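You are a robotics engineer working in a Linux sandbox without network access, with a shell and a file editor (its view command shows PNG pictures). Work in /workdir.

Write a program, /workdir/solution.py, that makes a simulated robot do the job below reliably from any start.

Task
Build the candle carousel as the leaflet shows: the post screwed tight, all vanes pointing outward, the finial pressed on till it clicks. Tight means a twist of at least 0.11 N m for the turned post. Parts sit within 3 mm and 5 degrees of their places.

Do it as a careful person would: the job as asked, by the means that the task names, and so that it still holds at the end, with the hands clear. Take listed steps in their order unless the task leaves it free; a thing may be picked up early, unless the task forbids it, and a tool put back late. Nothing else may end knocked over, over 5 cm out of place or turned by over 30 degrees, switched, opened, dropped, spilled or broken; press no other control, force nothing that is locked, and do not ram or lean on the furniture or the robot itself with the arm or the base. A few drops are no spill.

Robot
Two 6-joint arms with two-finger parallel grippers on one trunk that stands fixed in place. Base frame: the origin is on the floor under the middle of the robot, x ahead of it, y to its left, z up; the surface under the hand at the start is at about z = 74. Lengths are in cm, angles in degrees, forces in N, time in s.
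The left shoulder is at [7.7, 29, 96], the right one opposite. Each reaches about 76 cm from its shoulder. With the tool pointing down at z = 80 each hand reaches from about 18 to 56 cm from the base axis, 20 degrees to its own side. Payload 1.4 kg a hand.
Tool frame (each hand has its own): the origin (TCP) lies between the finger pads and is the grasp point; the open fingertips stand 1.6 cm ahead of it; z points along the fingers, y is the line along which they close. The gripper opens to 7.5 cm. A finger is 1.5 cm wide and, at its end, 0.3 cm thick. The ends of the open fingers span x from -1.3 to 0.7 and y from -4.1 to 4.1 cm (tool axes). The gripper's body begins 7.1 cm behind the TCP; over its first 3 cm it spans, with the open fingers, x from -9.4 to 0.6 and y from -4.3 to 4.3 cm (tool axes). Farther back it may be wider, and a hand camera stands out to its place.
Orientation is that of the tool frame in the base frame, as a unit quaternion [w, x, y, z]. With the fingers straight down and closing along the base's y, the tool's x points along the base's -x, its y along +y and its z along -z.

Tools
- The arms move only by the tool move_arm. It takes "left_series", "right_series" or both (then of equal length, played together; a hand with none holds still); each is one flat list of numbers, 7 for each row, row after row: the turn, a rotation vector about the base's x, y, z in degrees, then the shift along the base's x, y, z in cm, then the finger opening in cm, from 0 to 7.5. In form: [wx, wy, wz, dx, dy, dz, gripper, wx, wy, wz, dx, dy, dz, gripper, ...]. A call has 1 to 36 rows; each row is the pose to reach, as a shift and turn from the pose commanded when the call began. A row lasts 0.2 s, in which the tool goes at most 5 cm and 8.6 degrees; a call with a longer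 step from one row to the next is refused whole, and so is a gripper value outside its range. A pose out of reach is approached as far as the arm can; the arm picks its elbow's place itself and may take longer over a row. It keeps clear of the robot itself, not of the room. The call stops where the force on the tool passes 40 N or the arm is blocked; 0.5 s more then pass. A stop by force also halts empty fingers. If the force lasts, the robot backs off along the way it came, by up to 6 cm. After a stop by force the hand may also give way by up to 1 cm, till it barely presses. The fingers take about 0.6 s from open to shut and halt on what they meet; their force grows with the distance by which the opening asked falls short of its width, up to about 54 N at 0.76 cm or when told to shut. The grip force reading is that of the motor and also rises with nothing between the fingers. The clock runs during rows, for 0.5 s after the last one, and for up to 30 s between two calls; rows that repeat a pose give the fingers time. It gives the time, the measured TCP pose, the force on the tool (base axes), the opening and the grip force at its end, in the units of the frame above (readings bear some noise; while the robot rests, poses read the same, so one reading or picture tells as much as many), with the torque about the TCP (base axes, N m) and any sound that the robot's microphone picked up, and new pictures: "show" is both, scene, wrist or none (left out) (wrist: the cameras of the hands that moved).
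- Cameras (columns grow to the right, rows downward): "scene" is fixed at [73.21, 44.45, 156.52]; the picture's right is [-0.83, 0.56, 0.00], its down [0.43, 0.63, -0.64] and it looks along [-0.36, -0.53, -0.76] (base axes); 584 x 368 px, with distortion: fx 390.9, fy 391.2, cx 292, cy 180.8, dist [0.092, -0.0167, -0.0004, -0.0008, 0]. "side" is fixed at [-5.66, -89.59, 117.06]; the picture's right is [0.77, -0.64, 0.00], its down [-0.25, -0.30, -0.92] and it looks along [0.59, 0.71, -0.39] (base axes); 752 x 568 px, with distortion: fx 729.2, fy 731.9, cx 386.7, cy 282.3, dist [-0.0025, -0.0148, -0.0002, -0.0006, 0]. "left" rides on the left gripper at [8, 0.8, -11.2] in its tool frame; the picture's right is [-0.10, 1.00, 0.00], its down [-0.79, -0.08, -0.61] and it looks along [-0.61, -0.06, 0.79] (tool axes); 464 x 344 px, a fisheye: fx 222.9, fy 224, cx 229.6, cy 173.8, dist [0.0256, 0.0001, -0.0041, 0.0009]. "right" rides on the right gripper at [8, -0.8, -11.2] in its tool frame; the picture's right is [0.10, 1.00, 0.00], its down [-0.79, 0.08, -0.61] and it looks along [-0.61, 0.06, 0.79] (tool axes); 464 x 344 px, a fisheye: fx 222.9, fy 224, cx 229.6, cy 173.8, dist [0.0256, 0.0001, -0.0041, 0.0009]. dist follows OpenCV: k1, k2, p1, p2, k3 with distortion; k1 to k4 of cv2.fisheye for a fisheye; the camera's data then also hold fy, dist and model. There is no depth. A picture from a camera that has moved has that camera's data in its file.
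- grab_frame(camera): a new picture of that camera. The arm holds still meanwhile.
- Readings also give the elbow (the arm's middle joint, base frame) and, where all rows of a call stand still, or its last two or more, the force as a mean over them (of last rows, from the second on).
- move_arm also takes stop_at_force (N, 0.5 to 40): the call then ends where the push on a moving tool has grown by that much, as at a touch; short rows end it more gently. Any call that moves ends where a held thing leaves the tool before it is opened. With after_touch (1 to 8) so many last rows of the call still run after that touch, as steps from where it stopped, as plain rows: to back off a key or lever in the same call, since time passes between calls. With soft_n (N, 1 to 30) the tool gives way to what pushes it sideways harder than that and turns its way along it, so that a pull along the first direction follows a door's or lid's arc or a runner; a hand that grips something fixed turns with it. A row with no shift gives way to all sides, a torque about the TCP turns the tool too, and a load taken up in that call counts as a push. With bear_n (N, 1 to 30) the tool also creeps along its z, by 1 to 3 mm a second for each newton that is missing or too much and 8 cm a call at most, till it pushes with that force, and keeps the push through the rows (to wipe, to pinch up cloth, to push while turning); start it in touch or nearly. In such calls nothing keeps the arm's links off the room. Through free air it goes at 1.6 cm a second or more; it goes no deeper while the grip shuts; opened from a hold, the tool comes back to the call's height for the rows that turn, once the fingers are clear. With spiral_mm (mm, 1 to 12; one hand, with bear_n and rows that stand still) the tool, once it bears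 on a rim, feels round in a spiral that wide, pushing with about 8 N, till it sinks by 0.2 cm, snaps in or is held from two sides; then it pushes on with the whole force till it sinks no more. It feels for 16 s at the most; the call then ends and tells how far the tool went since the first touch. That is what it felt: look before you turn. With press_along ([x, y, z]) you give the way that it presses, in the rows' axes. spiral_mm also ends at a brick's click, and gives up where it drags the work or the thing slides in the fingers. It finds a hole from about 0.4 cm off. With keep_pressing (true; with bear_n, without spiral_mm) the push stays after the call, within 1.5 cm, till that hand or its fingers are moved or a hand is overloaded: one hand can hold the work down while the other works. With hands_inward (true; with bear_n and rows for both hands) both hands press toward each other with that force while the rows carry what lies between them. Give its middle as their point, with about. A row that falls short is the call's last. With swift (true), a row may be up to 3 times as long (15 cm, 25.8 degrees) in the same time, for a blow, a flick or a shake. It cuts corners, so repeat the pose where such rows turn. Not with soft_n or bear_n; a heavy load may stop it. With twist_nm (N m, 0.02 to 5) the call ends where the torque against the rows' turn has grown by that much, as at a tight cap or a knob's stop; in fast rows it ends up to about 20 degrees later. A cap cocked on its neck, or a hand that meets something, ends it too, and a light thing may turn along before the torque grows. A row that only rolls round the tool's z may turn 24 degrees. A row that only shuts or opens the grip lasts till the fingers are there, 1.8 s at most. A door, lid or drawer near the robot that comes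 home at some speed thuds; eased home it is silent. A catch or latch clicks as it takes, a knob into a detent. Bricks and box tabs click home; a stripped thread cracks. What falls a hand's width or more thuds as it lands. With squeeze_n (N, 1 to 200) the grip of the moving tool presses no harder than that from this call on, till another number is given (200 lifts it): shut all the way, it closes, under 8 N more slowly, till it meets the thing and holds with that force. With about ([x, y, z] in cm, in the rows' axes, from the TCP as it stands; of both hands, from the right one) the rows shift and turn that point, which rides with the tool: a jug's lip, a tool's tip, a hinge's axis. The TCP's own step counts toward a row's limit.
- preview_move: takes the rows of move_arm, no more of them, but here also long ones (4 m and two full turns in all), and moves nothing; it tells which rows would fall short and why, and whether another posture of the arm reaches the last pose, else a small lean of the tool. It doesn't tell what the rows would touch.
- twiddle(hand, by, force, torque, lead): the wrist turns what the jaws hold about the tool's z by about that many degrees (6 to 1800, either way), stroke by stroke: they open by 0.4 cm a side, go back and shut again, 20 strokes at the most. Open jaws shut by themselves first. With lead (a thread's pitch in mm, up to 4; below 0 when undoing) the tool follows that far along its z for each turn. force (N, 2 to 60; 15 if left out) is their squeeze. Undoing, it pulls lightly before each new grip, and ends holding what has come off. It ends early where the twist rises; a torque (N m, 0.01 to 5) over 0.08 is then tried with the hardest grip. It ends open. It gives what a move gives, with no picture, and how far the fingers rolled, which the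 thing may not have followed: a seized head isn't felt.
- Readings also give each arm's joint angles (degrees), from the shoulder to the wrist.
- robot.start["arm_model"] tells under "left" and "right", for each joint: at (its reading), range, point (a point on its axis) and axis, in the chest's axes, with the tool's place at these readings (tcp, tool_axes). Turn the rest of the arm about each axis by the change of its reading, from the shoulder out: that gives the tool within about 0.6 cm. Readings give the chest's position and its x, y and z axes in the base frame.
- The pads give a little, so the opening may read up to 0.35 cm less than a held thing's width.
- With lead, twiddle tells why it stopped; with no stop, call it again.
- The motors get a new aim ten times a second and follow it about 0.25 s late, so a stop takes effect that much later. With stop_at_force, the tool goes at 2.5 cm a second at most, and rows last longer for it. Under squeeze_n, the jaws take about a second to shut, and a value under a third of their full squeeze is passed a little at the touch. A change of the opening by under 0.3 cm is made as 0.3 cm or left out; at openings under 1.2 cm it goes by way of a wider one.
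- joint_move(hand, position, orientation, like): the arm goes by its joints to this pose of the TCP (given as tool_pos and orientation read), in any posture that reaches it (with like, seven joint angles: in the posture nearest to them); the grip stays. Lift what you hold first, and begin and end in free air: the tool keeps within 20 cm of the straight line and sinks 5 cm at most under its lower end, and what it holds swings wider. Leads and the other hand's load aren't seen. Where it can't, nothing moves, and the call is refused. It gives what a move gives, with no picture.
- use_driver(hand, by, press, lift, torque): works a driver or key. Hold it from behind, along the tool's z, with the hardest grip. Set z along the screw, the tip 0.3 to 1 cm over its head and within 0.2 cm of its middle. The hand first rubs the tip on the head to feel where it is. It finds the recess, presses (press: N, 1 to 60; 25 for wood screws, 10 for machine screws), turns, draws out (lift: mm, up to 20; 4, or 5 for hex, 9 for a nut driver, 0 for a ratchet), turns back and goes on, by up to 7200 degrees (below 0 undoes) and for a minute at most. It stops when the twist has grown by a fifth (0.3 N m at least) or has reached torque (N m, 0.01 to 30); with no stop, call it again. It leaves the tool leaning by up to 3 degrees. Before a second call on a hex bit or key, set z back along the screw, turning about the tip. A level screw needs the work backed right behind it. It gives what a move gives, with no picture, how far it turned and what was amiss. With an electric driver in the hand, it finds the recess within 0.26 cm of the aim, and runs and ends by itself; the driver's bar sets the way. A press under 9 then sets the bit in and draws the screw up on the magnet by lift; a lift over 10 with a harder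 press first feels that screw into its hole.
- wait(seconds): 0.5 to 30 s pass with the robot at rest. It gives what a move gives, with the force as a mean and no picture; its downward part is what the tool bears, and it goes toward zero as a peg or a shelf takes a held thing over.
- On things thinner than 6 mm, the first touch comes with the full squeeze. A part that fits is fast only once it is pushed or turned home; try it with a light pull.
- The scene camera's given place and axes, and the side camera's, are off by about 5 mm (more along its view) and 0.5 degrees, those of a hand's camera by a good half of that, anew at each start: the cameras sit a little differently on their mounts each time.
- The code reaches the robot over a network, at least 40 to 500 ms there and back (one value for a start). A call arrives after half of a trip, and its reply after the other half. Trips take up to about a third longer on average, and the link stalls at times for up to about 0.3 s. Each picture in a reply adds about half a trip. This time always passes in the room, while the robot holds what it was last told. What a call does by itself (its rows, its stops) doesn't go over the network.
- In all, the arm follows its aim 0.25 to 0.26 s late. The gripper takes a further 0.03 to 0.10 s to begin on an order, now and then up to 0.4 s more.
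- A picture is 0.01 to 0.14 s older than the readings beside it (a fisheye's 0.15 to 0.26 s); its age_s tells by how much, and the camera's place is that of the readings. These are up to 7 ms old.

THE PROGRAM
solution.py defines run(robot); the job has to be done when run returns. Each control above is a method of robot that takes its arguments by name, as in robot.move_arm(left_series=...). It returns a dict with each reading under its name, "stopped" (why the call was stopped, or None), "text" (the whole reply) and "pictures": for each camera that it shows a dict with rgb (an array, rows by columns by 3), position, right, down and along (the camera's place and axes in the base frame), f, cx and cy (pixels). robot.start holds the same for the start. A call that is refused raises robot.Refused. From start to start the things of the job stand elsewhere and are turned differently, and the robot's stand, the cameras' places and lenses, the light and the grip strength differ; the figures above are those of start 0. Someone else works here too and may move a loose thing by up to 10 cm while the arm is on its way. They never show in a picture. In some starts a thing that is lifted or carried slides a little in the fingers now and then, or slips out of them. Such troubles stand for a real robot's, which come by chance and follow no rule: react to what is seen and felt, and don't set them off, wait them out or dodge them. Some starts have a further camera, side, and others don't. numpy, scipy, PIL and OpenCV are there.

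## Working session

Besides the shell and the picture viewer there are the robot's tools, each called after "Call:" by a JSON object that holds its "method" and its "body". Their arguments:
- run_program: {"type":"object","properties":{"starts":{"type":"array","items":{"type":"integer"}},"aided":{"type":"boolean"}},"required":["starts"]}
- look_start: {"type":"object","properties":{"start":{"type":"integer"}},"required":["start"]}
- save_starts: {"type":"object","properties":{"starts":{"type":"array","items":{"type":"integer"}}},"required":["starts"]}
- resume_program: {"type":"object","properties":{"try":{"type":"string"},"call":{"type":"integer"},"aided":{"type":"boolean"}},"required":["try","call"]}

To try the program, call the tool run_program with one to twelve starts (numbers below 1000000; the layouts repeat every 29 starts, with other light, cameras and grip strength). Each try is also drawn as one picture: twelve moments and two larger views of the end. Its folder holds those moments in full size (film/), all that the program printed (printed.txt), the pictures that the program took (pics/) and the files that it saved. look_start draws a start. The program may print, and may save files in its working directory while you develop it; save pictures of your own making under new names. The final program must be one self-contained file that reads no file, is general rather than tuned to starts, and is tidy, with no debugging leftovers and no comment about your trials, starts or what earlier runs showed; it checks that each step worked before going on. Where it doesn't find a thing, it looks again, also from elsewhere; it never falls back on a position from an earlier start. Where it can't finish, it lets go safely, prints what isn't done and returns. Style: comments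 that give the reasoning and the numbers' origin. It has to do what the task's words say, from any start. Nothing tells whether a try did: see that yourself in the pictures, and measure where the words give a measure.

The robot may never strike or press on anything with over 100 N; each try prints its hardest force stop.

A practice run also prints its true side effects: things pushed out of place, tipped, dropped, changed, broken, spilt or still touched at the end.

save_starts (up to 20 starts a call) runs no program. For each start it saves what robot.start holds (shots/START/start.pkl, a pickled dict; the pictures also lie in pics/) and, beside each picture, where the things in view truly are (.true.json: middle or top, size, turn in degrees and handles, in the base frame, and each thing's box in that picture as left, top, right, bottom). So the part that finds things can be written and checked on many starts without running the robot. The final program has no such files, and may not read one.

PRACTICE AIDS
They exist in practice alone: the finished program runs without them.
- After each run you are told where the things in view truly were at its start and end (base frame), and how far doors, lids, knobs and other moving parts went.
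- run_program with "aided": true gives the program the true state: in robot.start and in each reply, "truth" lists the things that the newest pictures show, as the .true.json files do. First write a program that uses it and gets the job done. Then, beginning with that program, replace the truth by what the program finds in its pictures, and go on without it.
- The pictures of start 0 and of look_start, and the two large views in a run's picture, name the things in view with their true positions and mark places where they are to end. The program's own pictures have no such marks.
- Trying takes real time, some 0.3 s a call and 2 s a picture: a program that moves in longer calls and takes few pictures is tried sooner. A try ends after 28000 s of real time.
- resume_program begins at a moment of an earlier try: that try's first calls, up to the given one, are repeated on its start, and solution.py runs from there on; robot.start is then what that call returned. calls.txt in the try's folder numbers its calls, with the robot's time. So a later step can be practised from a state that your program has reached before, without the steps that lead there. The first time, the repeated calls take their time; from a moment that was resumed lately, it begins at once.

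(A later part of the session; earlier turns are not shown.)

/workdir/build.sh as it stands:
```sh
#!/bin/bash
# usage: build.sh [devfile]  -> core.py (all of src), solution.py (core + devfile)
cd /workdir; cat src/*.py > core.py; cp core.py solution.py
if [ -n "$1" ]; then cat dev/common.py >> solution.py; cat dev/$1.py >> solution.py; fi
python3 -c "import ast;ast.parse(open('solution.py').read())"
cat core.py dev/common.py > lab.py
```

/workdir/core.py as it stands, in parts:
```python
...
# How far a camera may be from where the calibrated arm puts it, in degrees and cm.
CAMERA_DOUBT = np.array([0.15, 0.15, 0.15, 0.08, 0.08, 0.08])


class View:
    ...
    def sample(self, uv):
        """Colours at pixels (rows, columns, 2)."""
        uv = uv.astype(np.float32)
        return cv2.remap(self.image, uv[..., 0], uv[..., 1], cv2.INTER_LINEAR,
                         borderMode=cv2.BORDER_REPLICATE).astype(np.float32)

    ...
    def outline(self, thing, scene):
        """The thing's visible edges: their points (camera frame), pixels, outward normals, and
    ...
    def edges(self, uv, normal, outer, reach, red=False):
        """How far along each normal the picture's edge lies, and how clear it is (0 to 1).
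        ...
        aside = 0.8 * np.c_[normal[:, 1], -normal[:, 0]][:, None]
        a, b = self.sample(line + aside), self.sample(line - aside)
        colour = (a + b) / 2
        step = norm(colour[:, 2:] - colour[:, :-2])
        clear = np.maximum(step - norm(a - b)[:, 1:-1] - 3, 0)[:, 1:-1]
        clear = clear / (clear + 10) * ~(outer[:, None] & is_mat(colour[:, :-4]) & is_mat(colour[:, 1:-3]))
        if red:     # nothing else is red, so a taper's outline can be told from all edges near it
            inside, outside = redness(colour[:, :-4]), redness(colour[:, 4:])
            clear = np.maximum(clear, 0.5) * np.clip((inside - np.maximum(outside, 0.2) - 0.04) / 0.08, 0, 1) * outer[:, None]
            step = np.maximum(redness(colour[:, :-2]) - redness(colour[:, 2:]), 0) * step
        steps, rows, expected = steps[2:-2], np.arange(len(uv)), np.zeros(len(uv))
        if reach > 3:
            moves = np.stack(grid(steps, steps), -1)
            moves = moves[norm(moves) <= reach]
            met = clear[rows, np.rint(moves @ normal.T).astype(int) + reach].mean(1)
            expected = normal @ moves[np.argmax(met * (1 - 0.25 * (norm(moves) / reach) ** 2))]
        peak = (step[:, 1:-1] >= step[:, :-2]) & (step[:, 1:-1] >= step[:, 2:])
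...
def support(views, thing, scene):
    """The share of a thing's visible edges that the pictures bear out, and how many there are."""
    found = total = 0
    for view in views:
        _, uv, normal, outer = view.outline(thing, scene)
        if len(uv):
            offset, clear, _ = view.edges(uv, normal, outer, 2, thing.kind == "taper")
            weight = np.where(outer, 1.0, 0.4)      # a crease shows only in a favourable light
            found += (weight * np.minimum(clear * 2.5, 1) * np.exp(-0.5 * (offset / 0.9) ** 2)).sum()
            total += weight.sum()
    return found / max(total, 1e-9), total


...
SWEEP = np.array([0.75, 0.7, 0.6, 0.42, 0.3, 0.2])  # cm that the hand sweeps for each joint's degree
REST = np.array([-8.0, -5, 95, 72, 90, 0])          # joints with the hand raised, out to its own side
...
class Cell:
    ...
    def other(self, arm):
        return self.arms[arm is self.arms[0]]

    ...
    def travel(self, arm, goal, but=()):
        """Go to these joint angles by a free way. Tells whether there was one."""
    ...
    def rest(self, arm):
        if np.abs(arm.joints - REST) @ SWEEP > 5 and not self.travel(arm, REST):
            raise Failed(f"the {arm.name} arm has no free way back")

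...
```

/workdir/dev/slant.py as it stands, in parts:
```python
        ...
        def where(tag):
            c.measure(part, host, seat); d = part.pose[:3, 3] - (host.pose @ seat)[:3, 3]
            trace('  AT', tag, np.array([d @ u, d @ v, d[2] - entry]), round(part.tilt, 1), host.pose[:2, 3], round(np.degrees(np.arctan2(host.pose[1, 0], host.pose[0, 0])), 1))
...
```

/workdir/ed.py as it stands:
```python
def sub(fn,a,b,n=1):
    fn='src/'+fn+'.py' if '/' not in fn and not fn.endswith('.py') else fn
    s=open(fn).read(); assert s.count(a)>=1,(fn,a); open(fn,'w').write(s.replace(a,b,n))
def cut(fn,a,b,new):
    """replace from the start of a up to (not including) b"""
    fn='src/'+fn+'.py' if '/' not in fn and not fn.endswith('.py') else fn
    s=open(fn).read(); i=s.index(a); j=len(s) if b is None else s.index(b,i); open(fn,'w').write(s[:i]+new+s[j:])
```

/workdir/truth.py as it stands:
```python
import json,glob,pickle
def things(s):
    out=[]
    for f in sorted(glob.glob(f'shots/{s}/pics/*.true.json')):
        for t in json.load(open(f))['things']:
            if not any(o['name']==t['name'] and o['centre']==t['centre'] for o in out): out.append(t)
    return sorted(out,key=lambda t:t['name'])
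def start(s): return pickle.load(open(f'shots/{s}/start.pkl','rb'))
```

```bash
cd /workdir && cat src/90_job.py
```

```text
# ---------------------------------------------------------------------------------------------
# The job, in the leaflet's order.
# ---------------------------------------------------------------------------------------------

ORDER = ("post", "socket", "taper", "hub", "vane", "finial")


class Job(Fitter):
    base_set = post_tight = holes_known = checked = False
    unsure = False      # whether what is built has to be looked over before going on
    current = None      # the part in work
    blocked = None      # a part that no hand could get at

    def choose_site(self):
        """Between the racks, where both hands reach and one can stand upright over the post."""
        points = moved(self.bench.pose, box(np.arange(7, 22, 0.5), np.arange(-12, 12, 0.5), (0,)))
        points = points[self.bench.solids().clearance(spheres(points + UP)[:, None], 15) > 10.3]
        near, far = np.sort(cdist(points[:, :2], [(6, 30), (6, -30)])).T
        overhang = np.maximum(10.5 - moved(inverse(self.bench.pose), points)[:, 0], 0)
        cost = np.maximum(near - 42, 0) + 0.15 * np.abs(far - 44) + 0.3 * overhang + np.maximum(33 - points[:, 0], 0)
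        self.site = points[np.argmin(cost)]

    def seats_at_site(self, kind):
        """The poses in which a part of this kind may come to sit, before the base is there."""
        hub = BASE_TOP + POST_SHOULDER
        seat = {"base": shift(), "post": shift(z=BASE_TOP), "socket": BASE_HOLES @ shift(z=-DISH),
                "taper": BASE_HOLES @ shift(z=CUP_FLOOR - DISH), "hub": shift(z=hub), "vane": shift(z=hub) @ HUB_HOLES,
                "finial": shift(z=hub + HUB_BOSS)}[kind]
        return shift(*self.site) @ (seat[..., None, :, :] @ ROUND).reshape(-1, 4, 4)

    def set_base(self):
        """Clear the site, and bring the base there by its stud."""
        self.current, seats = self.the("base"), self.seats_at_site("base")
        in_the_way = [t for t in self.parts if t.kind != "base" and norm((moved(t.pose, t.shape.marks) - self.site)[:, :2]).min() < 12]
        if in_the_way and self.current.in_hand is None:
            part = min(in_the_way, key=lambda t: (t.tries, -t.middle[2]))
            return self.move_aside(part, self.seats_at_site(part.kind))
        self.put_down(self.fetch(self.current, seats, LIFT), seats)
        self.base_set = True

    def find_holes(self):
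        """The base may have turned along as the post came tight."""
        base = self.the("base")
        points, known = moved(base.pose, circle(BASE_HOLES[0, :2, 3] @ unit([1, 1]), BASE_TOP + 0.1, 12)), np.zeros((12, 3, 3))
        eyes = [arm for arm in self.arms if self.viewpoint(arm, points, known, (16, 26), self.the("post").solids())]
        if not eyes:
            raise Failed("no view of the base's holes")
        self.look(eyes, {base: STANDING})
        turn_to_holes(self.views, base)
        self.expect(eyes, {base: STANDING / 2})
        self.holes_known = True

    def places(self, kind, turns=ROUND):
        """The free places for a part of this kind, each as a host and a seat in that."""
        host, height = {"post": ("base", BASE_TOP + THREAD), "socket": ("base", -DISH), "taper": ("socket", CUP_FLOOR),
                        "hub": ("post", POST_SHOULDER), "vane": ("hub", 0), "finial": ("hub", HUB_BOSS)}[kind]
        hosts = [t for t in self.built() if t.kind == host]
        if kind in ("socket", "vane"):
            holes = [(t, hole) for t in hosts for hole in self.free_holes(t)]
        else:
            holes = [(t, np.eye(4)) for t in hosts if not any(p.host is t and p.kind == kind for p in self.parts)]
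        return [(t, hole @ shift(z=height) @ turned) for t, hole in holes for turned in turns[:1 if kind == "vane" else None]]

    def fit(self, part):
        self.current, rise = part, ENTRY[part.kind] + HOVER

        def poses():
            return np.array([host.pose @ seat for host, seat in self.places(part.kind)])

        if part.kind == "vane":
            arm = self.fetch(part, self.the("hub").pose @ ROUND @ HUB_HOLES[0], rise, self.spin_for)
        else:
            arm = self.fetch(part, poses(), rise)
        host, seat = self.places(part.kind)[self.best_of(arm, poses(), rise)]
        self.clicked = False
        self.enter(arm, host, seat)
        for push in (9, 15) * (part.kind == "finial"):
            if not self.clicked:
                self.sink(arm, host, seat, push)
        self.leave(arm, host, seat)

    def tighten(self, post):
        self.current, post.anchor = post, None
        self.screw(post)
        if post.seat[2, 3] > BASE_TOP + 0.8 * THREAD:
            raise Failed("the post is stiff before it is down")
        post.seat = post.anchor = shift(z=BASE_TOP)
        carry_along(self.parts)
        self.post_tight = True

    def hemmed_in(self):
        """The loose parts that would be hard to get at under the vanes."""
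        near = [t for t in self.loose() if t.in_hand is None and t.tries < 3 and norm((t.middle - self.site)[:2]) < 32]
        return [t for t in near if self.picks(t, more=[self.wheel_to_come(t)]).min() > self.picks(t).min() + HOP]

    # ----- checking, and getting over mishaps -----

    def built(self):
        return [t for t in self.parts if t.line()[-1].kind == "base"]

    def turns(self):
        """Guesses at the turn of the base and hub: their holes on dark spots, which leaves 4 or 6 ways."""
        guesses = []
        for thing in (t for t in self.built() if t.kind in ("base", "hub")):
            probe = Thing(thing.kind, thing.pose)
            turn_to_holes(self.views, probe)
            name, pose = ("seat", inverse(thing.host.pose) @ probe.pose) if thing.host else ("pose", probe.pose)
            guesses += [[(thing, name, pose @ turn(Z, yaw))] for yaw in range(0, 360, 60 if thing.host else 90)]
        return guesses

    def find_base(self):
        """The base has been moved; what is fitted to it has gone along."""
        base = self.the("base")
        was = base.pose
        base.pose = shift(z=-TABLE) @ was       # out of the way of the search
        carry_along(self.parts)
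        self.parts.remove(base)
        try:
            self.recover(was[:3, 3])
            was = self.the("base").pose
            self.parts.remove(self.the("base"))
        finally:
            base.pose = was
            self.parts.append(base)
            carry_along(self.parts)
        if self.the("post").host:
            self.site = base.pose[:3, 3]
        self.base_set &= norm(base.pose[:3, 3] - self.site) < 2 and base.tilt < 1

    def find_seated(self):
        """A part that is missing may sit in its place after all."""
        for kind in ORDER:
            for host, seat in self.places(kind, ROUND[:1]) * (kind in self.missing()):
                part = Thing(kind, host.pose @ seat)
                share = settle(self.views, part, self.things())
                trace("seated?", kind, round(share, 2), numbers(inverse(host.pose @ seat) @ part.pose))
                if share > 0.5 and norm((part.pose - host.pose @ seat)[:3, 3]) < 0.4 and kind in self.missing():
                    part.host, part.seat = host, inverse(host.pose) @ part.pose
                    self.parts.append(part)

    def inspect(self):
        """Look what is built over from all sides. A part that isn't seen in its place counts as loose
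        again, if it is found elsewhere."""
        for _ in range(2):
            built, self.views = self.built(), []
            points = np.vstack([moved(t.pose, spread(t.shape.halo, 12 if t.kind == "base" else 3)) for t in built])
            self.sweep(points, np.zeros((len(points), 3, 3)), 3, (18, 30))
            if not self.views:
                raise Failed("no view of the carousel")
            for _ in range(2):
                shares = self.match(self.views, {t: t.doubt for t in built}, (9, 6, 4, 3, 2), self.turns())
            trace("inspect", [(t.kind, shares[t] and round(shares[t], 2)) for t in built])
            if not below(shares[self.the("base")], 0.45):
                break
            self.find_base()
        gone = [t for t in built if any(below(shares[h], ABSENT) for h in t.line()
                                        if h.kind != "base" and not (h.kind == "post" and self.post_tight))]
        self.parts = [t for t in self.parts if t not in gone]
        self.find_seated()
        for hub in self.parts:      # a bare hub looks much the same however it has spun
            if hub.kind == "hub" and hub.host and not self.wheel():
                turn_to_holes(self.views, hub)
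                hub.seat = inverse(hub.host.pose) @ hub.pose
        with suppress(Failed):
            self.recover(self.the("base").middle if gone else self.last_seen)
        for thing in gone:
            if thing.kind in self.missing() and thing.host in self.parts + gone:
                self.parts.append(thing)
        self.unsure = False

    def forget(self, part):
        """A part isn't where it was thought to be."""
        if part.host or part.kind == "base":
            self.unsure = True
        elif part in self.parts:
            self.parts.remove(part)
            self.last_seen, self.tries[part.kind] = part.middle, part.tries

    def regroup(self, failure):
        """Get the hands out of what they were doing, and note what has to be found again."""
        part, lost = self.current, failure.part if isinstance(failure, Lost) else None
        self.current = None
        if part is not None:
            part.tries += 1
        if lost is not None and lost.in_hand is None:
            self.forget(lost)
        self.holes_known &= any(t.kind == "socket" and t.host for t in self.parts)
        self.unsure |= self.base_set and any(norm((a.pose[:3, 3] - self.site)[:2]) < 13 for a in self.arms)
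        for arm in self.arms:
            held = arm.held
            if held is not None:
                self.shut(arm, GRASPS[held.kind].squeeze)
                if arm.gap < EMPTY:
                    held.in_hand = held.anchor = arm.held = None
                    if held.kind == "base":
                        held.pose = frame(held.pose[:3, 0], UP, np.r_[held.pose[:2, 3], TABLE])
                    self.forget(held)
                elif held is lost or held.tries % 2 == 0 or not self.base_set or not GRASPS[held.kind].fits[arm.grasp]:
                    arm.grasp_spoilt = held.kind != "base"
            with suppress(Failed):
                if arm.held is not None:
                    self.retreat(arm, LIFT * UP)
                elif arm.grip == 0 or self.obstacles(arm).clearance(carried(arm.pose, hand_spheres(arm.gap))) < 0.8:
                    self.let_go(arm, arm.gap + 1.2 * (arm.grip == 0))
        if isinstance(failure, Blocked):
            self.blocked = failure.part

    def unblock(self, part):
        """If loose parts close by keep the hands from a part, move away the one that does so most."""
        points = spheres(moved(part.pose, part.shape.marks))
        near = sorted((t for t in self.loose() if t is not part and t.solids().clearance(points, 15) < 14),
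                      key=lambda t: t.solids().clearance(points, 15) + 3 * t.tries)

        def ways(without):
            return sum(np.isfinite(self.picks(part, slew, without)).sum() for slew in (0, 30, -30)[:1 if part.tilt < 20 else 3])

        if near and ways(near) > ways([]):
            neighbour = max(near[:4], key=lambda t: ways([t]) / (1 + 9 * t.tries))
            self.move_aside(neighbour, self.seats_at_site(neighbour.kind))

    # ----- the whole -----

    def loose(self):
        return [t for kind in ORDER for t in self.parts if t.kind == kind and not t.host]

    def step(self):
        """Do the next thing that isn't done. Tells whether there was one."""
        self.current, loose = None, self.loose()
        spoilt = [arm for arm in self.arms if arm.held is not None and arm.grasp_spoilt]
        adrift = [arm for arm in self.arms if arm.adrift]
        if adrift:      # the joint move was refused where it stood
            with suppress(Failed):
                self.rest(adrift[0])
            self.renew_aim(adrift[0])
            if adrift[0].adrift:
                raise Failed(f"the {adrift[0].name} arm's commanded pose is unknown")
        elif self.site is None:
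            self.survey()
            self.choose_site()
        elif self.unsure and self.the("base").in_hand is None:
            self.inspect()
        elif self.missing():
            self.unsure = self.base_set     # should it not be found on the bench, it may be on the carousel
            self.recover(self.last_seen)
            self.unsure = False
        elif spoilt:
            self.current = spoilt[0].held
            self.put_down(spoilt[0])
        elif self.blocked:
            part, self.blocked = self.blocked, None
            self.unblock(part)
        elif not self.base_set:
            self.set_base()
        elif self.the("post").host and not self.post_tight:
            self.tighten(self.the("post"))
        elif self.post_tight and not self.holes_known:
            self.find_holes()
        elif loose and loose[0].kind == "vane" and not self.wheel() and (hemmed_in := self.hemmed_in()):
            self.move_aside(hemmed_in[0], self.seats_at_site(hemmed_in[0].kind))
        elif loose:     # of its kind: one in a hand or on the carousel, else the least troublesome, else the topmost
            self.fit(min((t for t in loose if t.kind == loose[0].kind), key=lambda t: (
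                t.in_hand is None, t.tries - 2 * (norm((t.middle - self.site)[:2]) < 10), -t.middle[2])))
        elif not self.clicked:
            self.current = self.the("finial")
            self.press(self.current)
        elif not self.checked:
            self.inspect()
            self.checked = not self.loose()
        else:
            return False
        return True

    def work(self):
        """Go through the steps. Returns None when all is done, else the failure that ended it."""
        failure, failures = None, []
        for _ in range(200):    # a job without setbacks has about 30 steps
            try:
                if failure:
                    self.regroup(failure)
                    failure = None
                if not self.step():
                    return None
                save_step(self)
            except Exception as error:      # whatever it was, the way on is to look again
                failure = error
                failures.append(str(error))
                print("Setback:", error)
                trace_failure(self, error)
                if len(failures) >= 40 or failures[-8:].count(str(error)) >= 7:
                    return error
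        return Failed("the steps led in a circle")

    def stand_clear(self):
        """Put down whatever is held, and take both hands away."""
        with suppress(Exception):
            self.regroup(None)
        for arm in self.arms:
            if arm.held is not None and arm.held.kind != "base":
                with suppress(Exception):
                    self.put_down(arm)
            if arm.held is not None:
                with suppress(Exception):
                    self.glide(arm, shift(z=TABLE - moved(arm.held.pose, arm.held.shape.points)[:, 2].min()) @ arm.pose)
                with suppress(Exception):
                    self.let_go(arm, arm.gap + 1.5)
        for arm in self.arms * 2:       # twice, as one may be in the other's way
            with suppress(Exception):
                self.rest(arm)


def run(robot):
    job = Job(robot)
    failure = job.work()
    job.stand_clear()
    if failure is None:
        return print("The carousel is built.")
    undone = [t.kind for t in job.loose()] + job.missing()
    undone += ["screwing the post tight"] * (not job.post_tight) + ["the finial's click"] * (not job.clicked)
    print(f"Gave up because {failure}. Not done: {', '.join(undone) or 'the last check'}.")
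```

```bash
cd /workdir && cat src/55_search.py src/70_survey.py
```

```text
# ---------------------------------------------------------------------------------------------
# Finding loose parts: carve away all that shows mat, then try the shapes in what is left.
# ---------------------------------------------------------------------------------------------

def attitudes(kind, usual):
    """The usual ways for a part to rest, or all ways to lean; so dense that an end is under 1 cm off."""
    if kind == "base" or usual:
        stands = np.eye(4)[None][:kind in ("base", "hub", "socket", "finial")]
        return np.concatenate([stands] + ([turn(Z, np.arange(0, 360, 5)) @ LIES[kind]] if kind in LIES else []))
    if kind == "vane":
        yaw, pitch, roll = grid(np.arange(0, 360, 10), np.arange(-38, 33, 10), np.arange(-82, 270, 20))
        return turn(Z, yaw) @ turn(Y, pitch) @ turn(X, roll)
    if kind == "post":
        yaw, tilt = grid(np.arange(0, 360, 5), np.arange(70, 111, 5))
    else:
        yaw, tilt = grid(np.arange(0, 360, 15), np.arange(10, 171, 10))
    return turn(Z, yaw) @ turn(Y, tilt)


class Carving:
    """The layer over the bench in small cubes, each with how far at least it is from any thing."""
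    STEP = 0.4

    def __init__(self, views, bench, low, high):
        self.views, self.bench = views, bench
        self.low = np.array([low[0], low[1], TABLE - 0.6])
        axes = [np.arange(a, b, self.STEP) for a, b in zip(self.low, (high[0], high[1], TABLE + 7.5))]
        self.size = np.array([len(a) for a in axes])
        # One picture may err, as at a glint, so the second largest distance counts.
        largest, self.far = np.zeros((2, self.size.prod()), np.float32)
        looks = np.zeros(len(largest), int)
        for view in views:
            distances = view.open_mat()
            undecided = np.flatnonzero(self.far < 0.9)
            for k in np.array_split(undecided, 1 + len(undecided) // 100000):
                P = moved(inverse(view.pose), self.points(k))
                uv = view.project(P)
                seen = view.framed(P, uv)
                k, (u, v) = k[seen], np.rint(uv[seen]).astype(int).T
                far = np.maximum(distances[v, u] - 1.5, 0) * norm(P[seen]) / view.focal[0]
                self.far[k] = np.maximum(self.far[k], np.minimum(largest[k], far))
                largest[k] = np.maximum(largest[k], far)
                looks[k] += 1
        self.far = np.maximum(self.far, largest / 2)
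        self.far.reshape(self.size)[axes[0] > bench.pose[0, 3] + 1.5, :, 0] = 9     # under the bench top
        self.solid = np.exp(-(self.far / 0.3) ** 2)
        self.known = np.zeros(len(self.far), bool)
        # Seeds are cubes that stand against the mat in some picture, and that no known thing explains.
        self.seeds = np.flatnonzero((self.far < 0.1) & (looks >= 2))
        over = moved(inverse(bench.pose), self.points(self.seeds))
        self.seeds = self.seeds[(over[:, 0] > -1) & (np.abs(over[:, 1]) < BENCH_HALF_WIDTH - 1) & (over[:, 2] > 0.3)
                                & (bench.furniture().clearance(spheres(self.points(self.seeds))[:, None]) > 0.6)]
        self.odd = []
        for view in views:
            ground = self.ground(self.seeds, view)
            x, y, _ = moved(inverse(bench.pose), ground).T
            odd = (x > 0.5) & (x < BENCH_DEPTH - 8) & (np.abs(y) < BENCH_HALF_WIDTH - 1.5)
            odd[odd] = view.colours(ground[odd])[1]
            self.odd.append(odd)
        self.explain(Solids.join([bench.solids(), bench.furniture().grown(0.8)]))

    def points(self, index):
        return self.low + self.STEP * np.stack(np.unravel_index(index, self.size), -1)

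    def index(self, points):
        cell = np.rint((points - self.low) / self.STEP).astype(int)
        return np.ravel_multi_index(np.moveaxis(cell, -1, 0), self.size, mode="clip")

    def ground(self, index, view):
        """Where a view's rays through these cubes meet the bench top."""
        points, eye = self.points(index), view.pose[:3, 3]
        return eye + (points - eye) * ((eye[2] - TABLE - 0.05) / np.maximum(eye[2] - points[:, 2], 0.1))[:, None]

    def explain(self, solids):
        """Take note of something that is known to be there."""
        self.known[self.seeds[solids.clearance(spheres(self.points(self.seeds))[:, None]) < -0.1]] = True
        for view, odd in zip(self.views, self.odd):
            odd[odd] = ~solids.grown(0.35).hide(self.ground(self.seeds[odd], view), view.pose[:3, 3])

    def unexplained(self):
        return self.points(self.seeds[np.sum(self.odd, 0) >= 2])

    def guesses(self, kind, count, usual):
        """The likeliest poses of such a part: its skin in what is left, its halo in what is gone."""
        shape, poses, seeds = SHAPES[kind], attitudes(kind, usual), self.unexplained()
        if not len(poses) or not len(seeds):
            return []
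        poses[:, :3, 3] = -poses[:, :3, :3] @ shape.middle
        marks, halo = moved(poses, shape.marks), moved(poses, shape.halo)
        fits, odd, found = np.where(self.known, 0, self.solid), np.zeros(self.size), []
        odd.flat[self.seeds] = np.minimum(np.sum(self.odd, 0) / 4, 1)
        explains = fits * (0.4 + 0.6 * ndimage.maximum_filter(odd, 3).ravel())
        for at in range(0, len(poses), 25):
            lift = seeds[:, 2] - TABLE + marks[at:at + 25, :, 2].min(1)[:, None]
            sunk = 1.1 if kind == "post" and not usual else 0.35      # its foot may hang over the bench's edge
            i, j = np.nonzero((lift > -sunk) & (lift < (0.35 if usual else 2.4)))
            i += at
            for mark in range(8):
                keep = self.far[self.index(seeds[j] + marks[i, mark])] < 0.7
                i, j = i[keep], j[keep]
            i, j = (a[::1 + len(i) // 3000] for a in (i, j))
            score = (explains[self.index(seeds[j, None] + marks[i])].mean(1)
                     - 0.6 * fits[self.index(seeds[j, None] + halo[i])].mean(1))
            found.append(np.c_[score, i, j][np.argsort(-score)[:1500]])
        found = np.vstack(found)
        i, j = found[np.argsort(-found[:, 0])[:40000], 1:].astype(int).T
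        poses = shift(*seeds[j].T) @ poses[i]
        ends = moved(poses, shape.marks[:6] if kind == "vane" else np.outer([0, 2], shape.middle))
        out = []
        while len(poses) and len(out) < count:
            out.append(poses[0])
            other = norm(ends - ends[0]).max(1) > 1.6
            poses, ends = poses[other], ends[other]
        return out

    def allows(self, thing):
        marks = moved(thing.pose, thing.shape.marks)
        inside = ((marks > self.low) & (marks < self.low + self.STEP * self.size)).all(1)
        return inside.any() and np.mean(self.far[self.index(marks[inside])] < 0.6) > 0.85


def tells_of(ray):
    """What a look along a ray tells of a point's place, as an information matrix; 1 from 20 cm."""
    return (np.eye(3) - unit(ray)[..., None] * unit(ray)[..., None, :]) / (norm(ray)[..., None, None] / 20) ** 2


def telling_views(views, thing, scene, count):
    """Those views that see the thing largest and from the most different sides."""
    points, tells = moved(thing.pose, thing.shape.marks[:12]), []
    for view in views:
        eye = view.pose[:3, 3]
        share = (view.colours(points)[1] & ~scene.hide(points, eye)).mean()
        tells.append(share * tells_of(thing.middle - eye))
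    tells, known, chosen = np.array(tells), 0.04 * np.eye(3), []
    for _ in range(count):
        k = np.argmax(np.linalg.det(known + tells))
        if tells[k].any():
            chosen.append(views[k])
        known, tells[k] = known + tells[k], 0
    return chosen


def turn_to_holes(views, thing):
    """Turn a base or hub about its axis till its holes lie on the darkest spots."""
    holes = BASE_HOLES if thing.kind == "base" else HUB_HOLES
    yaws = np.arange(0, 360 / len(holes), 2.0)
    points = (thing.pose @ turn(Z, yaws)[:, None] @ holes)[..., :3, 3]
    dark = np.zeros(len(yaws))
    for view in views:
        rgb, seen = view.colours(points.reshape(-1, 3))
        if seen.any():
            light = rgb[:, 0] / max(np.median(rgb[seen, 0]), 1)
            dark += (seen * np.clip(1 - light, 0, 0.6)).reshape(len(yaws), -1).sum(1)
    thing.pose = thing.pose @ turn(Z, yaws[np.argmax(ndimage.uniform_filter1d(dark, 3, mode="wrap"))])


def settle(views, thing, others):
    """Fit a guess to the pictures. Returns the share of its edges that they bear out."""
    scene = Solids.join(t.solids() for t in others)
    views = telling_views(views, thing, scene, 6)
    if len(views) < 2:
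        return 0.0
    things = others + [thing]
    upright = thing.tilt < 1 and thing.pose[2, 3] < TABLE + 0.36
    adjust(views, {thing: 2 * (STANDING if upright else LYING)}, things, [8, 6, 4, 3], camera_doubt=None)
    if upright or thing.kind in ("base", "hub") and thing.tilt < 4 and abs(thing.pose[2, 3] - TABLE) < 0.3:
        thing.pose = frame(thing.pose[:3, 0], UP, np.r_[thing.pose[:2, 3], TABLE])
        if thing.kind in ("base", "hub"):
            turn_to_holes(views, thing)
        adjust(views, {thing: STANDING}, things, [4, 3, 2], camera_doubt=None)
    share, count = support(views, thing, Solids.join([scene, thing.solids()]))
    if thing.kind == "vane":    # the blade looks alike both ways round; the peg's place must not show mat
        peg = [view.colours(moved(thing.pose, box((0,), (0,), (-0.5, -1.0)))) for view in views]
        share -= 0.4 * np.mean([is_mat(rgb) & seen for rgb, seen in peg])
    return share * min(1, count / 60)


def overlaps(thing, others):
    """Whether a guess lies for a good part inside something known."""
    gaps = Solids.join(t.solids() for t in others).clearance(spheres(moved(thing.pose, thing.shape.marks))[:, None])
    return np.mean(gaps < 0.2) > 0.45 or np.mean(gaps < 0.6) > 0.65


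def can_rest(thing, bench, others, seats):
    """Whether a part could be where it was fitted: in a rack's seat, or on something and in nothing."""
    if any(norm(thing.pose[:3, 3] - seat[:3, 3]) < 0.7 for seat in seats):
        return True
    points = moved(thing.pose, thing.shape.marks)
    gap = Solids.join(t.solids() for t in [bench] + others).clearance(spheres(points))
    return -0.5 < min(gap, bench.height_of(thing)) < 0.7 and bench.furniture().clearance(spheres(points)) > -0.5


def find_parts(views, bench, known, low, high, least):
    """The parts that are not among the known ones, as far as these views show them between two corners
    and bear out the least share of their edges. Also returns places where something more may be."""
    carving, found, doubtful = Carving(views, bench, low, high), [], []
    for thing in known:
        carving.explain(thing.solids())
    seats = {"taper": bench.pose @ TAPER_RACK_SEATS, "vane": bench.pose @ VANE_RACK_HOLES @ DROOP,
             "socket": bench.pose @ SOCKET_RACK_HOLES @ shift(z=-DISH)}
    # A blade turned over, or a taper or post turned end over end, looks much the same.
    twins = {"vane": BLADE @ turn(X, 180) @ inverse(BLADE), "taper": shift(z=6.3) @ turn(X, 180),
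             "post": shift(z=POST_TIP) @ turn(X, 180)}

    def missing(kind):
        return COUNTS[kind] - sum(t.kind == kind for t in known + found)

    def take(thing):
        found.append(thing)
        carving.explain(thing.solids())

    for usual in (True, False):
        for kind in filter(missing, COUNTS):
            for pose in list(seats.get(kind, ())) * usual + carving.guesses(kind, 3 * missing(kind) + 5, usual):
                tries = [Thing(kind, pose)]
                if not missing(kind) or overlaps(tries[0], known + found) or not carving.allows(tries[0]):
                    continue
                shares = [settle(views, tries[0], [bench] + known + found)]
                while kind in twins and len(tries) < 3 and shares[-1] == max(shares) > 0.25 and shares[-1] < 0.8:
                    tries.append(Thing(kind, tries[-1].pose @ twins[kind]))
                    shares.append(settle(views, tries[-1], [bench] + known + found))
                best = tries[np.argmax(shares)]
                if not overlaps(best, known + found) and can_rest(best, bench, known + found, seats.get(kind, ())):
                    take(best) if max(shares) > 0.66 else doubtful.append((max(shares), best))
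    hints = []
    for share, thing in sorted(doubtful, key=lambda pair: -pair[0]):
        if missing(thing.kind) and not overlaps(thing, known + found):
            take(thing) if share > least else hints.append(thing)
    return found, [t.middle for t in hints if missing(t.kind) and not overlaps(t, known + found)]


# ---------------------------------------------------------------------------------------------
# The survey: find the bench, calibrate the arms on it, then find the parts.
# ---------------------------------------------------------------------------------------------

def find_bench(views):
    """The bench's pose to a cm or two, from its racks against the mat, in uncalibrated pictures."""
    xs, ys = np.arange(5, 80, 0.5), np.arange(-80, 80, 0.5)
    px, py = np.meshgrid(np.arange(-3, 26, 0.5), np.arange(-48, 48, 0.5), indexing="ij")
    outside = np.min([np.maximum(np.abs(px - T[0, 3]) - half_x, np.abs(py - T[1, 3]) - half_y)
                      for T, half_x, half_y, _ in RACKS], 0)
    wood, mat = (outside < 0) | (px < -1), ((outside > 1) & (outside < 4)) | ((px > 1.5) & (px < 4))
    pattern = (wood / wood.sum() - mat / mat.sum()).astype(np.float32)
    total = 0
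    for view in views:
        rgb, seen = view.colours(box(xs, ys, (TABLE + 1,)))
        plan = (seen * np.where(is_mat(rgb), -1, 1)).reshape(len(xs), len(ys)).astype(np.float32)
        total = total + cv2.dilate(cv2.matchTemplate(plan, pattern, cv2.TM_CCORR), np.ones((5, 5)))
    i, j = np.unravel_index(np.argmax(cv2.GaussianBlur(total, (0, 0), 2)), total.shape)
    return shift(xs[i] - px[0, 0], ys[j] - py[0, 0], TABLE)


def find_leaflet(views, bench):
    """The leaflet's pose on the bench: the straight foot of a wide patch where no picture shows mat."""
    low, step = np.array([15, -75]), 0.5
    xs, ys = np.arange(low[0], 75, step), np.arange(low[1], 75, step)
    looks = [view.colours(moved(bench.pose, box(xs, ys, (0,)))) for view in views]
    mat = np.minimum(sum(seen & is_mat(rgb) for rgb, seen in looks) / 2, 1).reshape(len(xs), len(ys))
    along, ends = np.linspace(-19, 19, 13), np.array([-1, 1])
    inside = np.vstack([box((0.5, 2), along, (0,)), box((1, 2.5, 4), (LEAFLET_HALF_WIDTH - 0.8) * ends, (0,))])
    outside = np.vstack([box((-0.5, -2), along, (0,)), box((1, 2.5, 4), (LEAFLET_HALF_WIDTH + 0.8) * ends, (0,))])
    best = (-np.inf, None)
    for yaw in range(-25, 26):
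        poses = shift(*grid(np.arange(32, 52, step), np.arange(-40, 40, step))) @ turn(Z, yaw)
        cells = np.rint((moved(poses, np.vstack([inside, outside]))[..., :2] - low) / step).astype(int)
        score = mat[cells[..., 0], cells[..., 1]] @ np.repeat([-1, 1], len(inside))
        best = max(best, (score.max(), poses[np.argmax(score)]), key=lambda pair: pair[0])
    return best[1]


def swing_onto(view, bench):
    """Turn an uncalibrated camera, by up to 8 degrees each way, till the racks' outline has mat outside it."""
    P, uv, normal, outer = view.outline(bench, bench.solids())
    if outer.sum() < 20:
        return
    P, normal = P[outer], normal[outer]
    # The bench's front edge is the one outline that has its mat on the inside.
    sign = np.where(moved(inverse(bench.pose) @ view.pose, P)[:, 0] < 1, -1, 1)
    across = 4 * unit(view.slopes(P, normal)) * (sign * norm(P) / view.focal[0])[:, None]
    mat = cv2.GaussianBlur(is_mat(view.image.astype(np.float32)).astype(np.float32), (0, 0), 2)
    turns = np.stack(grid(np.arange(-7, 7.1), np.arange(-7, 7.1), np.arange(-8, 8.1, 2), 0, 0, 0), -1)
    sides = []
    for side in (P + across, P - across):
        uv = view.project(moved(motion(-turns), side[::2])).astype(np.float32)
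        sides.append(cv2.remap(mat, uv[..., 0], uv[..., 1], cv2.INTER_NEAREST, borderMode=cv2.BORDER_REPLICATE))
    view.slip = turns[np.argmax((sides[0] - sides[1]).mean(1) - 0.001 * (turns ** 2).sum(1))]
    view.place()


class Survey(Cell):
    last_seen = None    # where to begin the search for a part that is missing

    def calibrate(self, reaches, camera_doubt=CAMERA_DOUBT):
        doubts = {self.bench: np.array([1e-3, 1e-3, 0.5, 3, 3, 1e-3])}
        doubts.update({t: t.doubt for t in self.parts})
        adjust(self.views, doubts, self.things(), reaches, beliefs=self.beliefs, camera_doubt=camera_doubt)

    def sweep(self, points, known, count, distance):
        for _ in range(count):
            for arm in self.arms:
                arm.fix = np.eye(4)
                if arm.held is None and self.viewpoint(arm, points, known, distance):
                    self.views.append(self.snap(arm))

    def lock_on(self):
        """Find the bench and calibrate both arms on its racks."""
        for arm in self.arms:
            self.rest(arm)
        self.views = []
        points = box(np.arange(30, 56, 6), np.arange(-54, 55, 6), (TABLE,))
        known = np.zeros((len(points), 3, 3))
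        for _ in range(3):
            self.bench = None
            self.sweep(points, known, 4, (24, 32))
            self.beliefs = {arm: seat_from_fingers([v for v in self.views if v.arm is arm]) for arm in self.arms}
            for view in self.views:
                view.arm.errors, view.slip = self.beliefs[view.arm][0].copy(), np.zeros(6)
                view.place()
            self.bench = Bench("bench", find_bench(self.views))
            for view in self.views:
                swing_onto(view, self.bench)
            for turn_doubt, reach in ((3, 8), (1.5, 6), (0.8, 5), (0.4, 4)):
                self.calibrate([reach] * 2, CAMERA_DOUBT * turn_doubt / CAMERA_DOUBT[0])
            for view in self.views:     # one that locked on wrongly starts afresh from the common fit
                view.slip = np.zeros(6)
            self.calibrate([8, 5, 3, 2])
            shares = [support([v for v in self.views if v.arm is arm], self.bench, self.bench.solids())[0] for arm in self.arms]
            if min(shares) > 0.45:
                self.bench.leaflet = find_leaflet(self.views, self.bench)
                return
        self.bench = None
        raise Failed("the bench with its racks was not found")

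    def bench_points(self, spacing, z=1.0):
        """Points over the bench that an arm can reach."""
        points = moved(self.bench.pose, box(np.arange(0, 58, spacing), np.arange(-63, 64, spacing), (z,)))
        near = cdist(points[:, :2], [(6, 30), (6, -30)]).min(1) < 76
        return points[near & (self.bench.furniture().clearance(spheres(points)[:, None]) > 0)]

    def missing(self):
        return [kind for kind, count in COUNTS.items() if sum(t.kind == kind for t in self.parts) < count]

    def search(self, centre=None, radius=14):
        """Look for the missing parts round a place, or all over the bench."""
        low, high = self.bench.pose[:2, 3] + (-9, -BENCH_HALF_WIDTH), self.bench.pose[:2, 3] + (55, BENCH_HALF_WIDTH)
        points = self.bench_points(6 if centre is None else 3)
        if centre is not None:
            low, high = np.maximum(low, centre[:2] - radius - 6), np.minimum(high, centre[:2] + radius + 6)
            points = points[np.argsort(norm(points[:, :2] - centre[:2]))[:int(radius ** 2 / 3)]]
        # Till they are found, the whole layer that they may fill is kept clear of.
        height = 8.5 if "taper" in self.missing() else 5.5
        if "base" in self.missing():
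            height = max([height] + [t.middle[2] + t.shape.size - t.line()[-1].pose[2, 3] for t in self.parts if t.host])
        self.clutter = Solids.around(box(*zip(low, high), (TABLE, TABLE + height)))
        known, first = np.zeros((len(points), 3, 3)), not self.parts
        if first:
            known = self.in_sight(np.array([view.pose for view in self.views]), points).sum(0)
        else:
            self.views = []
        try:
            self.sweep(points, known, (7 if centre is None else 4), np.add((12, 22), max(height, 4 + 4 * (centre is None))))
        finally:
            self.clutter = Solids.around()
        return self.make_out(low, high, first)

    def make_out(self, low, high, first):
        """Find parts in the views. Those that show clearly serve as marks to place the cameras better
        for the rest. Returns places that are worth a closer look."""
        hints = []
        for least in (0.58, 0.54, 0.48):
            if first:
                self.calibrate([8, 5, 3, 2])
            for view in self.views * (not first):
                adjust([view], {}, self.things(), [5, 3, 2], self.things())
            if not self.missing():
                break
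            found, hints = find_parts(self.views, self.bench, [t for t in self.parts if t.in_hand is None], low, high, least)
            for thing, seat in product(found, self.bench.pose @ TAPER_RACK_SEATS):
                if thing.kind == "taper" and thing.tilt < 6 and norm(thing.middle - seat[:3, 3] - thing.shape.middle) < 0.6:
                    thing.pose = thing.anchor = seat    # the rack tells its place better than the pictures do
            for thing in found:
                thing.tries = self.tries.pop(thing.kind, 0)
            self.parts += found
            trace("found", len(found), [(t.kind, np.round(t.middle, 1), round(t.tilt)) for t in found[:3]], "missing", self.missing(), np.round(hints[:3]).tolist())
        return hints

    def recover(self, centre=None):
        """Find whatever is missing: near where it was, then anywhere, then where something seemed to be."""
        places = [] if centre is None else [centre]
        for _ in range(6):
            if not self.missing():
                return
            if places:
                centre = places.pop(0)
                places = [place for place in places if norm(place - centre) > 8]
                self.search(centre)
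            else:
                places = self.search()[:4]
        if self.missing():
            raise Failed("not found: " + ", ".join(self.missing()))

    def survey(self):
        self.parts = []
        self.lock_on()
        hints = self.search()
        self.last_seen = hints[0] if hints else None
```

```bash
cd /workdir && cat t101.py; cat t99.py; cat t95.py; cat t98.py; ls m/; ls m/040_start68 | wc -l
```

```text
# plain fit against the best far guess, for held parts in dumps.  t101.py kind RUN:lo:hi ...
from lab import *
import lab,sys,glob; lab.trace.__class__.__call__=lambda *a:None
def case(fn):
    c,doubts,reaches,guesses=undump(fn); t=list(doubts)[0]
    if t.in_hand is None: return None
    vs=c.views; marks=[o for o in c.things() if o not in doubts and o.in_hand is None and min(norm(o.middle-v.pose[:3,3]) for v in vs)<30+o.shape.size]
    before=[(v,'slip',v.slip) for v in vs]+[(o,n,getattr(o,n)) for o in c.parts for n in('pose','seat','in_hand','anchor')]
    def fit(ch,d,r):
        for e in before+ch: setattr(*e)
        adjust(vs,d,c.things(),r,marks); sc=Solids.join(o.solids() for o in c.things()); sh={o:support(vs,o,sc) for o in d}
        return sum(s*min(n,60) for s,n in sh.values()),sh[t][0],sh[t][1],t.in_hand
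    gs=t.other_guesses(); plain=fit([],doubts,reaches); pts=t.shape.marks[:6]
    res=[fit(g,{**doubts,t:t.doubt},(9,6,3,2)) for g in (gs if plain[1]<float(os.environ.get('LIM',.6)) else [])]
    far=[r for r in res if norm(moved(r[3],pts)-moved(plain[3],pts)).max()>.45]
    b=max(far,key=lambda r:r[0],default=(0,0,0))
    return plain[1],plain[2],b[1],b[0]-plain[0],len(vs)
kind=sys.argv[1]
for a in sys.argv[2:]:
    run,lo,hi=(a+':0:9999').split(':')[:3]; out=[]
    for fn in sorted(glob.glob(f'm/040_start{run}/*_{kind}.pkl'),key=lambda f:int(os.path.basename(f).split('_')[0])):
        n=int(os.path.basename(fn).split('_')[0])
        if int(lo)<=n<=int(hi) and (r:=case(fn)): out.append(f"{n}{'o' if r[4]==1 else ''}:{r[0]*100:.0f}"+(f"({r[2]*100:.0f} {r[3]:+.0f})" if r[2] else ''))
    print(run,' '.join(out),flush=True)
from lab import *
import lab; lab.trace.__class__.__call__=lambda *a:None
c=undump('runs/040_start70/f926.pkl')
for a in c.arms:
    sc=c.obstacles(a); q=a.joints
    print(a.name,q,a.pose[:3,3],a.pose[:3,2],'room',c.room(a,q[None],sc),'rest room',c.room(a,REST[None],sc),'other',c.other(a).solids().clearance(a.spheres(q),20), 'spare',spare_range(q))
    print(' elbow',[F[:3,3] for F in a.frames(q)])
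    print(' things',min((t.solids().clearance(a.spheres(q),20),t.kind) for t in c.parts), 'furn',c.bench.furniture().clearance(a.spheres(q),20),'trunk',TRUNK.clearance(a.spheres(q),20))
    for b in (BERTH,BERTH/3): 
        p=c.route(a,REST,sc,b); print('  route',None if p is None else len(p))
from lab import *
import lab; lab.trace.__class__.__call__=lambda *a:None
for n in (625,902,925,949,1000,1025):
    c=undump(f'runs/040_start59/s{n}.pkl'); f=c.the('finial'); p0=f.pose; out=[]
    for d in (np.array([.9,.9,8,.5,.5,.02]),LYING/2,LYING,LYING*(2,2,1,1,1,.3)):
        f.pose=p0; sh=c.match(c.views[-1:],{f:d},(7,5,3,2)); out.append(f'{f.tilt:.0f} low {c.bench.height_of(f):.2f} s {sh[f]:.2f}')
    ax=unit(np.cross(UP,p0[:3,2])); m=shift(*moved(p0,np.array([[0,0,2.05]]))[0]-1.07*UP); f.pose=m@motion(np.r_[ax*13,0,0,0])@inverse(m)@p0
    sh=c.match(c.views[-1:],{f:LYING/2},(7,5,3,2)); out.append(f'{f.tilt:.0f} low {c.bench.height_of(f):.2f} s {sh[f]:.2f}')
    print(n,' | '.join(out))
from lab import *
import lab,sys; lab.trace.__class__.__call__=lambda *a:None
def marked(v,t,c,cm=5,size=400):
    P=moved(inverse(v.pose),t.middle[None]); u,w=v.project(P)[0]; h=cm*v.focal[0]/norm(P[0]); z=size/(2*h)
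    M=np.array([[z,0,size/2-z*u],[0,z,size/2-z*w]]); im=cv2.warpAffine(v.image,M,(size,size),flags=cv2.INTER_CUBIC); im=(255*(im/255.)**.55).astype(np.uint8)
    scene=Solids.join(o.solids() for o in c.things()); _,uv,n,outer=v.outline(t,scene)
    if len(uv):
        o,cl,_=v.edges(uv,n,outer,2,t.kind=='taper'); s=np.minimum(cl*2.5,1)*np.exp(-.5*(o/.9)**2)
        for p,k in zip(uv,s):
            q=M@np.r_[p,1]; cv2.circle(im,(int(q[0]),int(q[1])),2,(int(255*(1-k)),int(255*k),255*int(k<.2)),-1)
        cv2.putText(im,'%.2f n%d'%support([v],t,scene),(3,14),0,.5,(255,255,0),1)
    return im
if __name__=='__main__':
  ims=[]
  for a in sys.argv[1:]:
    c=undump(f'runs/{a}.pkl'); t=next((x.held for x in c.arms if x.held),None) or c.current
    for v in c.views[-2:]: ims.append(marked(v,t,c))
  sheet(ims,4)
040_start66
040_start68
040_start69
040_start70
040_start71
040_start72
040_start75
99
```

```bash
cd /workdir && cat > /tmp/e.py <<'EOF'
import sys; sys.path.insert(0,'/workdir')
from ed import *
sub('60_cell','''        if np.abs(arm.joints - REST) @ SWEEP > 5 and not self.travel(arm, REST):
            raise''','''        def went(one):
            return np.abs(one.joints - REST) @ SWEEP < 5 or self.travel(one, REST)

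        if not (went(arm) or went(self.other(arm)) and went(arm)):      # the other arm may lie over it
            raise''')
sub('50_vision','''    found = total = 0
    for view in views:
        _, uv, normal, outer = view.outline(thing, scene)
        if len(uv):
            offset, clear, _ = view.edges(uv, normal, outer, 2, thing.kind == "taper")
            weight = np.where(outer, 1.0, 0.4)      # a crease shows only in a favourable light
            found += (weight * np.minimum(clear * 2.5, 1) * np.exp(-0.5 * (offset / 0.9) ** 2)).sum()
''','''    found, total, red = 0, 0, thing.kind == "taper"
    for view in views:
        _, uv, normal, outer = view.outline(thing, scene)
        if len(uv):
            offset, clear, _ = view.edges(uv, normal, outer, 2, red)
            weight = np.where(outer, 1.0, 0.4)      # a crease shows only in a favourable light
            if red:     # in the hand's shade a taper is black, which tells nothing
                weight *= view.sample((uv - 2 * normal)[None])[0].max(1) > BLACK
            # An edge of colour is less sharply placed than one of light.
            found += (weight * np.minimum(clear * 2.5, 1) * np.exp(-0.5 * (offset / (1.4 if red else 0.9)) ** 2)).sum()
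''')
sub('50_vision','''CAMERA_DOUBT = np.array([0.15, 0.15, 0.15, 0.08, 0.08, 0.08])
''','''CAMERA_DOUBT = np.array([0.15, 0.15, 0.15, 0.08, 0.08, 0.08])
BLACK = 12      # of 255; under it the grain hides a colour
''')
sub('50_vision','''            clear = np.maximum(clear, 0.5) * np.clip(''','''            clear = np.maximum(clear, 0.5 * (colour[:, 4:].max(2) > BLACK))
            clear *= np.clip(''')
EOF
python3 /tmp/e.py && ./build.sh full && export OMP_NUM_THREADS=1 && (time python3 t101.py taper 68:460:479 68:590:597 68:610:619 68:660:664 & python3 t101.py taper 75 72 66; wait)
```

```text
68 468o:76 473:62 479:62
68 597o:74
68 616:74 619:61
68 664o:80
75 483o:92 487:86 493:85 498:83 501:82 504:83 524o:94 528:91 534:90 539:90 542:93 545:92 561o:64 566:54(71 +10) 572:56(81 +15) 577:53(80 +16) 582:59(80 +12) 587:79 590:73 609o:67 613:75 619:70 622:70 625:61
72 450o:92 455:85 461:90 464:91 467:88 473:83 476:89 479:91 482:85 487:87 492:88 496:91 499:90 518o:84 524:80 530:78 533:78 550o:68 555:89 561:84 566:82 571:86 574:75 594o:79 600:73 606:72 610:72 613:65
66 402o:89 407:94 413:92 417:88 420:90 436o:90 441:88 447:90 452:89 455:87 458:90 464:92 469:86 472:89 489o:95 495:90 499:86 504:84 507:85 524o:94 528:75 532:82 537:81 542:79 545:85
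real	0m2.408s
user	0m2.302s
sys	0m0.040s
```

```bash
cd /workdir && export OMP_NUM_THREADS=1 && (for k in socket finial; do echo $k; LIM=.56 python3 t101.py $k 66 68 69 70 71 72 75 | tr ' ' '\n' | grep -E '\(|^[0-9]+$|:[0-4][0-9]$' | tr '\n' ' '; echo; done > /tmp/a & for k in vane hub post taper; do echo $k; LIM=.56 python3 t101.py $k 66 68 69 70 71 72 75 | tr ' ' '\n' | grep -E '\(|^[0-9]+$|:[0-4][0-9]$' | tr '\n' ' '; echo; done >/tmp/b; wait; cat /tmp/a /tmp/b); cat t10.py
```

```text
socket
66 284:47(42 386:50(42 68 319o:55(56 329:53(41 362:53(38 367:52(38 372:52(50 389o:41(39 395:53(42 399:47(38 404:45(42 69 294:55(51 70 274:56(36 303:55(49 308:54(46 374:52(40 71 361:53(46 365:54(44 370:47(45 72 367o:52(47 387:55(44 391:54(41 396:54(53 401:53(48 75 460:55(47 
finial
66 68 69 70 71 72 75 
vane
66 705:51(44 768o:42(36 771o:50(48 68 59o:43(72 69 70 659o:26(71 71 72 794o:55(50 808o:49(54 75 690o:55(53 
hub
66 68 69 70 71 72 75 
post
66 128o:49(39 131o:52(53 68 129o:53(58 157o:48(42 160o:46(59 69 70 71 113o:48(43 115o:52(45 72 75 94o:48(57 107o:0(4 153o:50(63 155o:54(60 
taper
66 68 494:52(70 602:53(79 624:38(49 629:41(48 634:35(43 637:35(40 648o:22(76 669:56(87 679:43(57 684:43(73 689:46(53 692:41(52 695:39(52 740:39(79 784:53(71 787:48(73 69 70 71 72 75 566:54(71 577:53(80 
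from lab import *
import truth,glob
def kind_of(n): return 'base' if 'base' in n else 'hub' if 'hub' in n else 'taper' if 'taper' in n else 'socket' if 'socket' in n else 'vane' if 'vane' in n else None
def compare(c,s):
    th=truth.things(s%29); out=[]; off=None
    tp=[t for t in c.parts if t.kind=='taper']
    off=np.mean([t['centre'] for t in th if 'taper' in t['name']],0)[:2]-c.bench.pose[:2,3]-(19.8,28.8)
    for t in c.parts:
        cand=[o for o in th if kind_of(o['name'])==t.kind]
        txt=f"{t.kind[:3]}{getattr(t,'share',0):.2f}"
        if cand:
            o=min(cand,key=lambda o:norm(np.array(o['centre'][:2])-off-t.middle[:2])); d=norm(np.array(o['centre'][:2])-off-t.middle[:2])
            if d>1.3 or abs(o['tilt']-t.tilt)>5: txt+=f"!d{d:.1f}t{t.tilt:.0f}/{o['tilt']}"
        else: txt+=f"t{t.tilt:.0f}"
        if '!' in txt or t.kind=='post' or getattr(t,'share',0)<.58: out.append(txt)
    for o in th:
        if not any(t.kind==kind_of(o['name']) and norm(np.array(o['centre'][:2])-off-t.middle[:2])<1.6 for t in c.parts): out.append('MISSING '+o['name']+str(o['centre']))
    return ' '.join(out)
if __name__=='__main__':
  for s in map(int,sys.argv[1:]):
    c=undump(sorted(glob.glob(f'runs/*_start{s}/survey.pkl'))[-1]); t0=time.time(); b=c.bench.pose[:2,3]
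    c.parts=[]; c.bench.leaflet=find_leaflet(c.views[:8],c.bench)
    for v in c.views: v.slip=np.zeros(6)
    c.calibrate([8,5,3,2])
    import lab; lab.trace.__class__.__call__=lambda *a:None
    h=c.make_out(b+(-9,-64),b+(55,64),True)
    print(s,len(c.parts),'t',round(time.time()-t0),compare(c,s),np.round(h[:3]).tolist() if c.missing() else '',flush=True)
    dump(c,f'v/det{s}.pkl')
```

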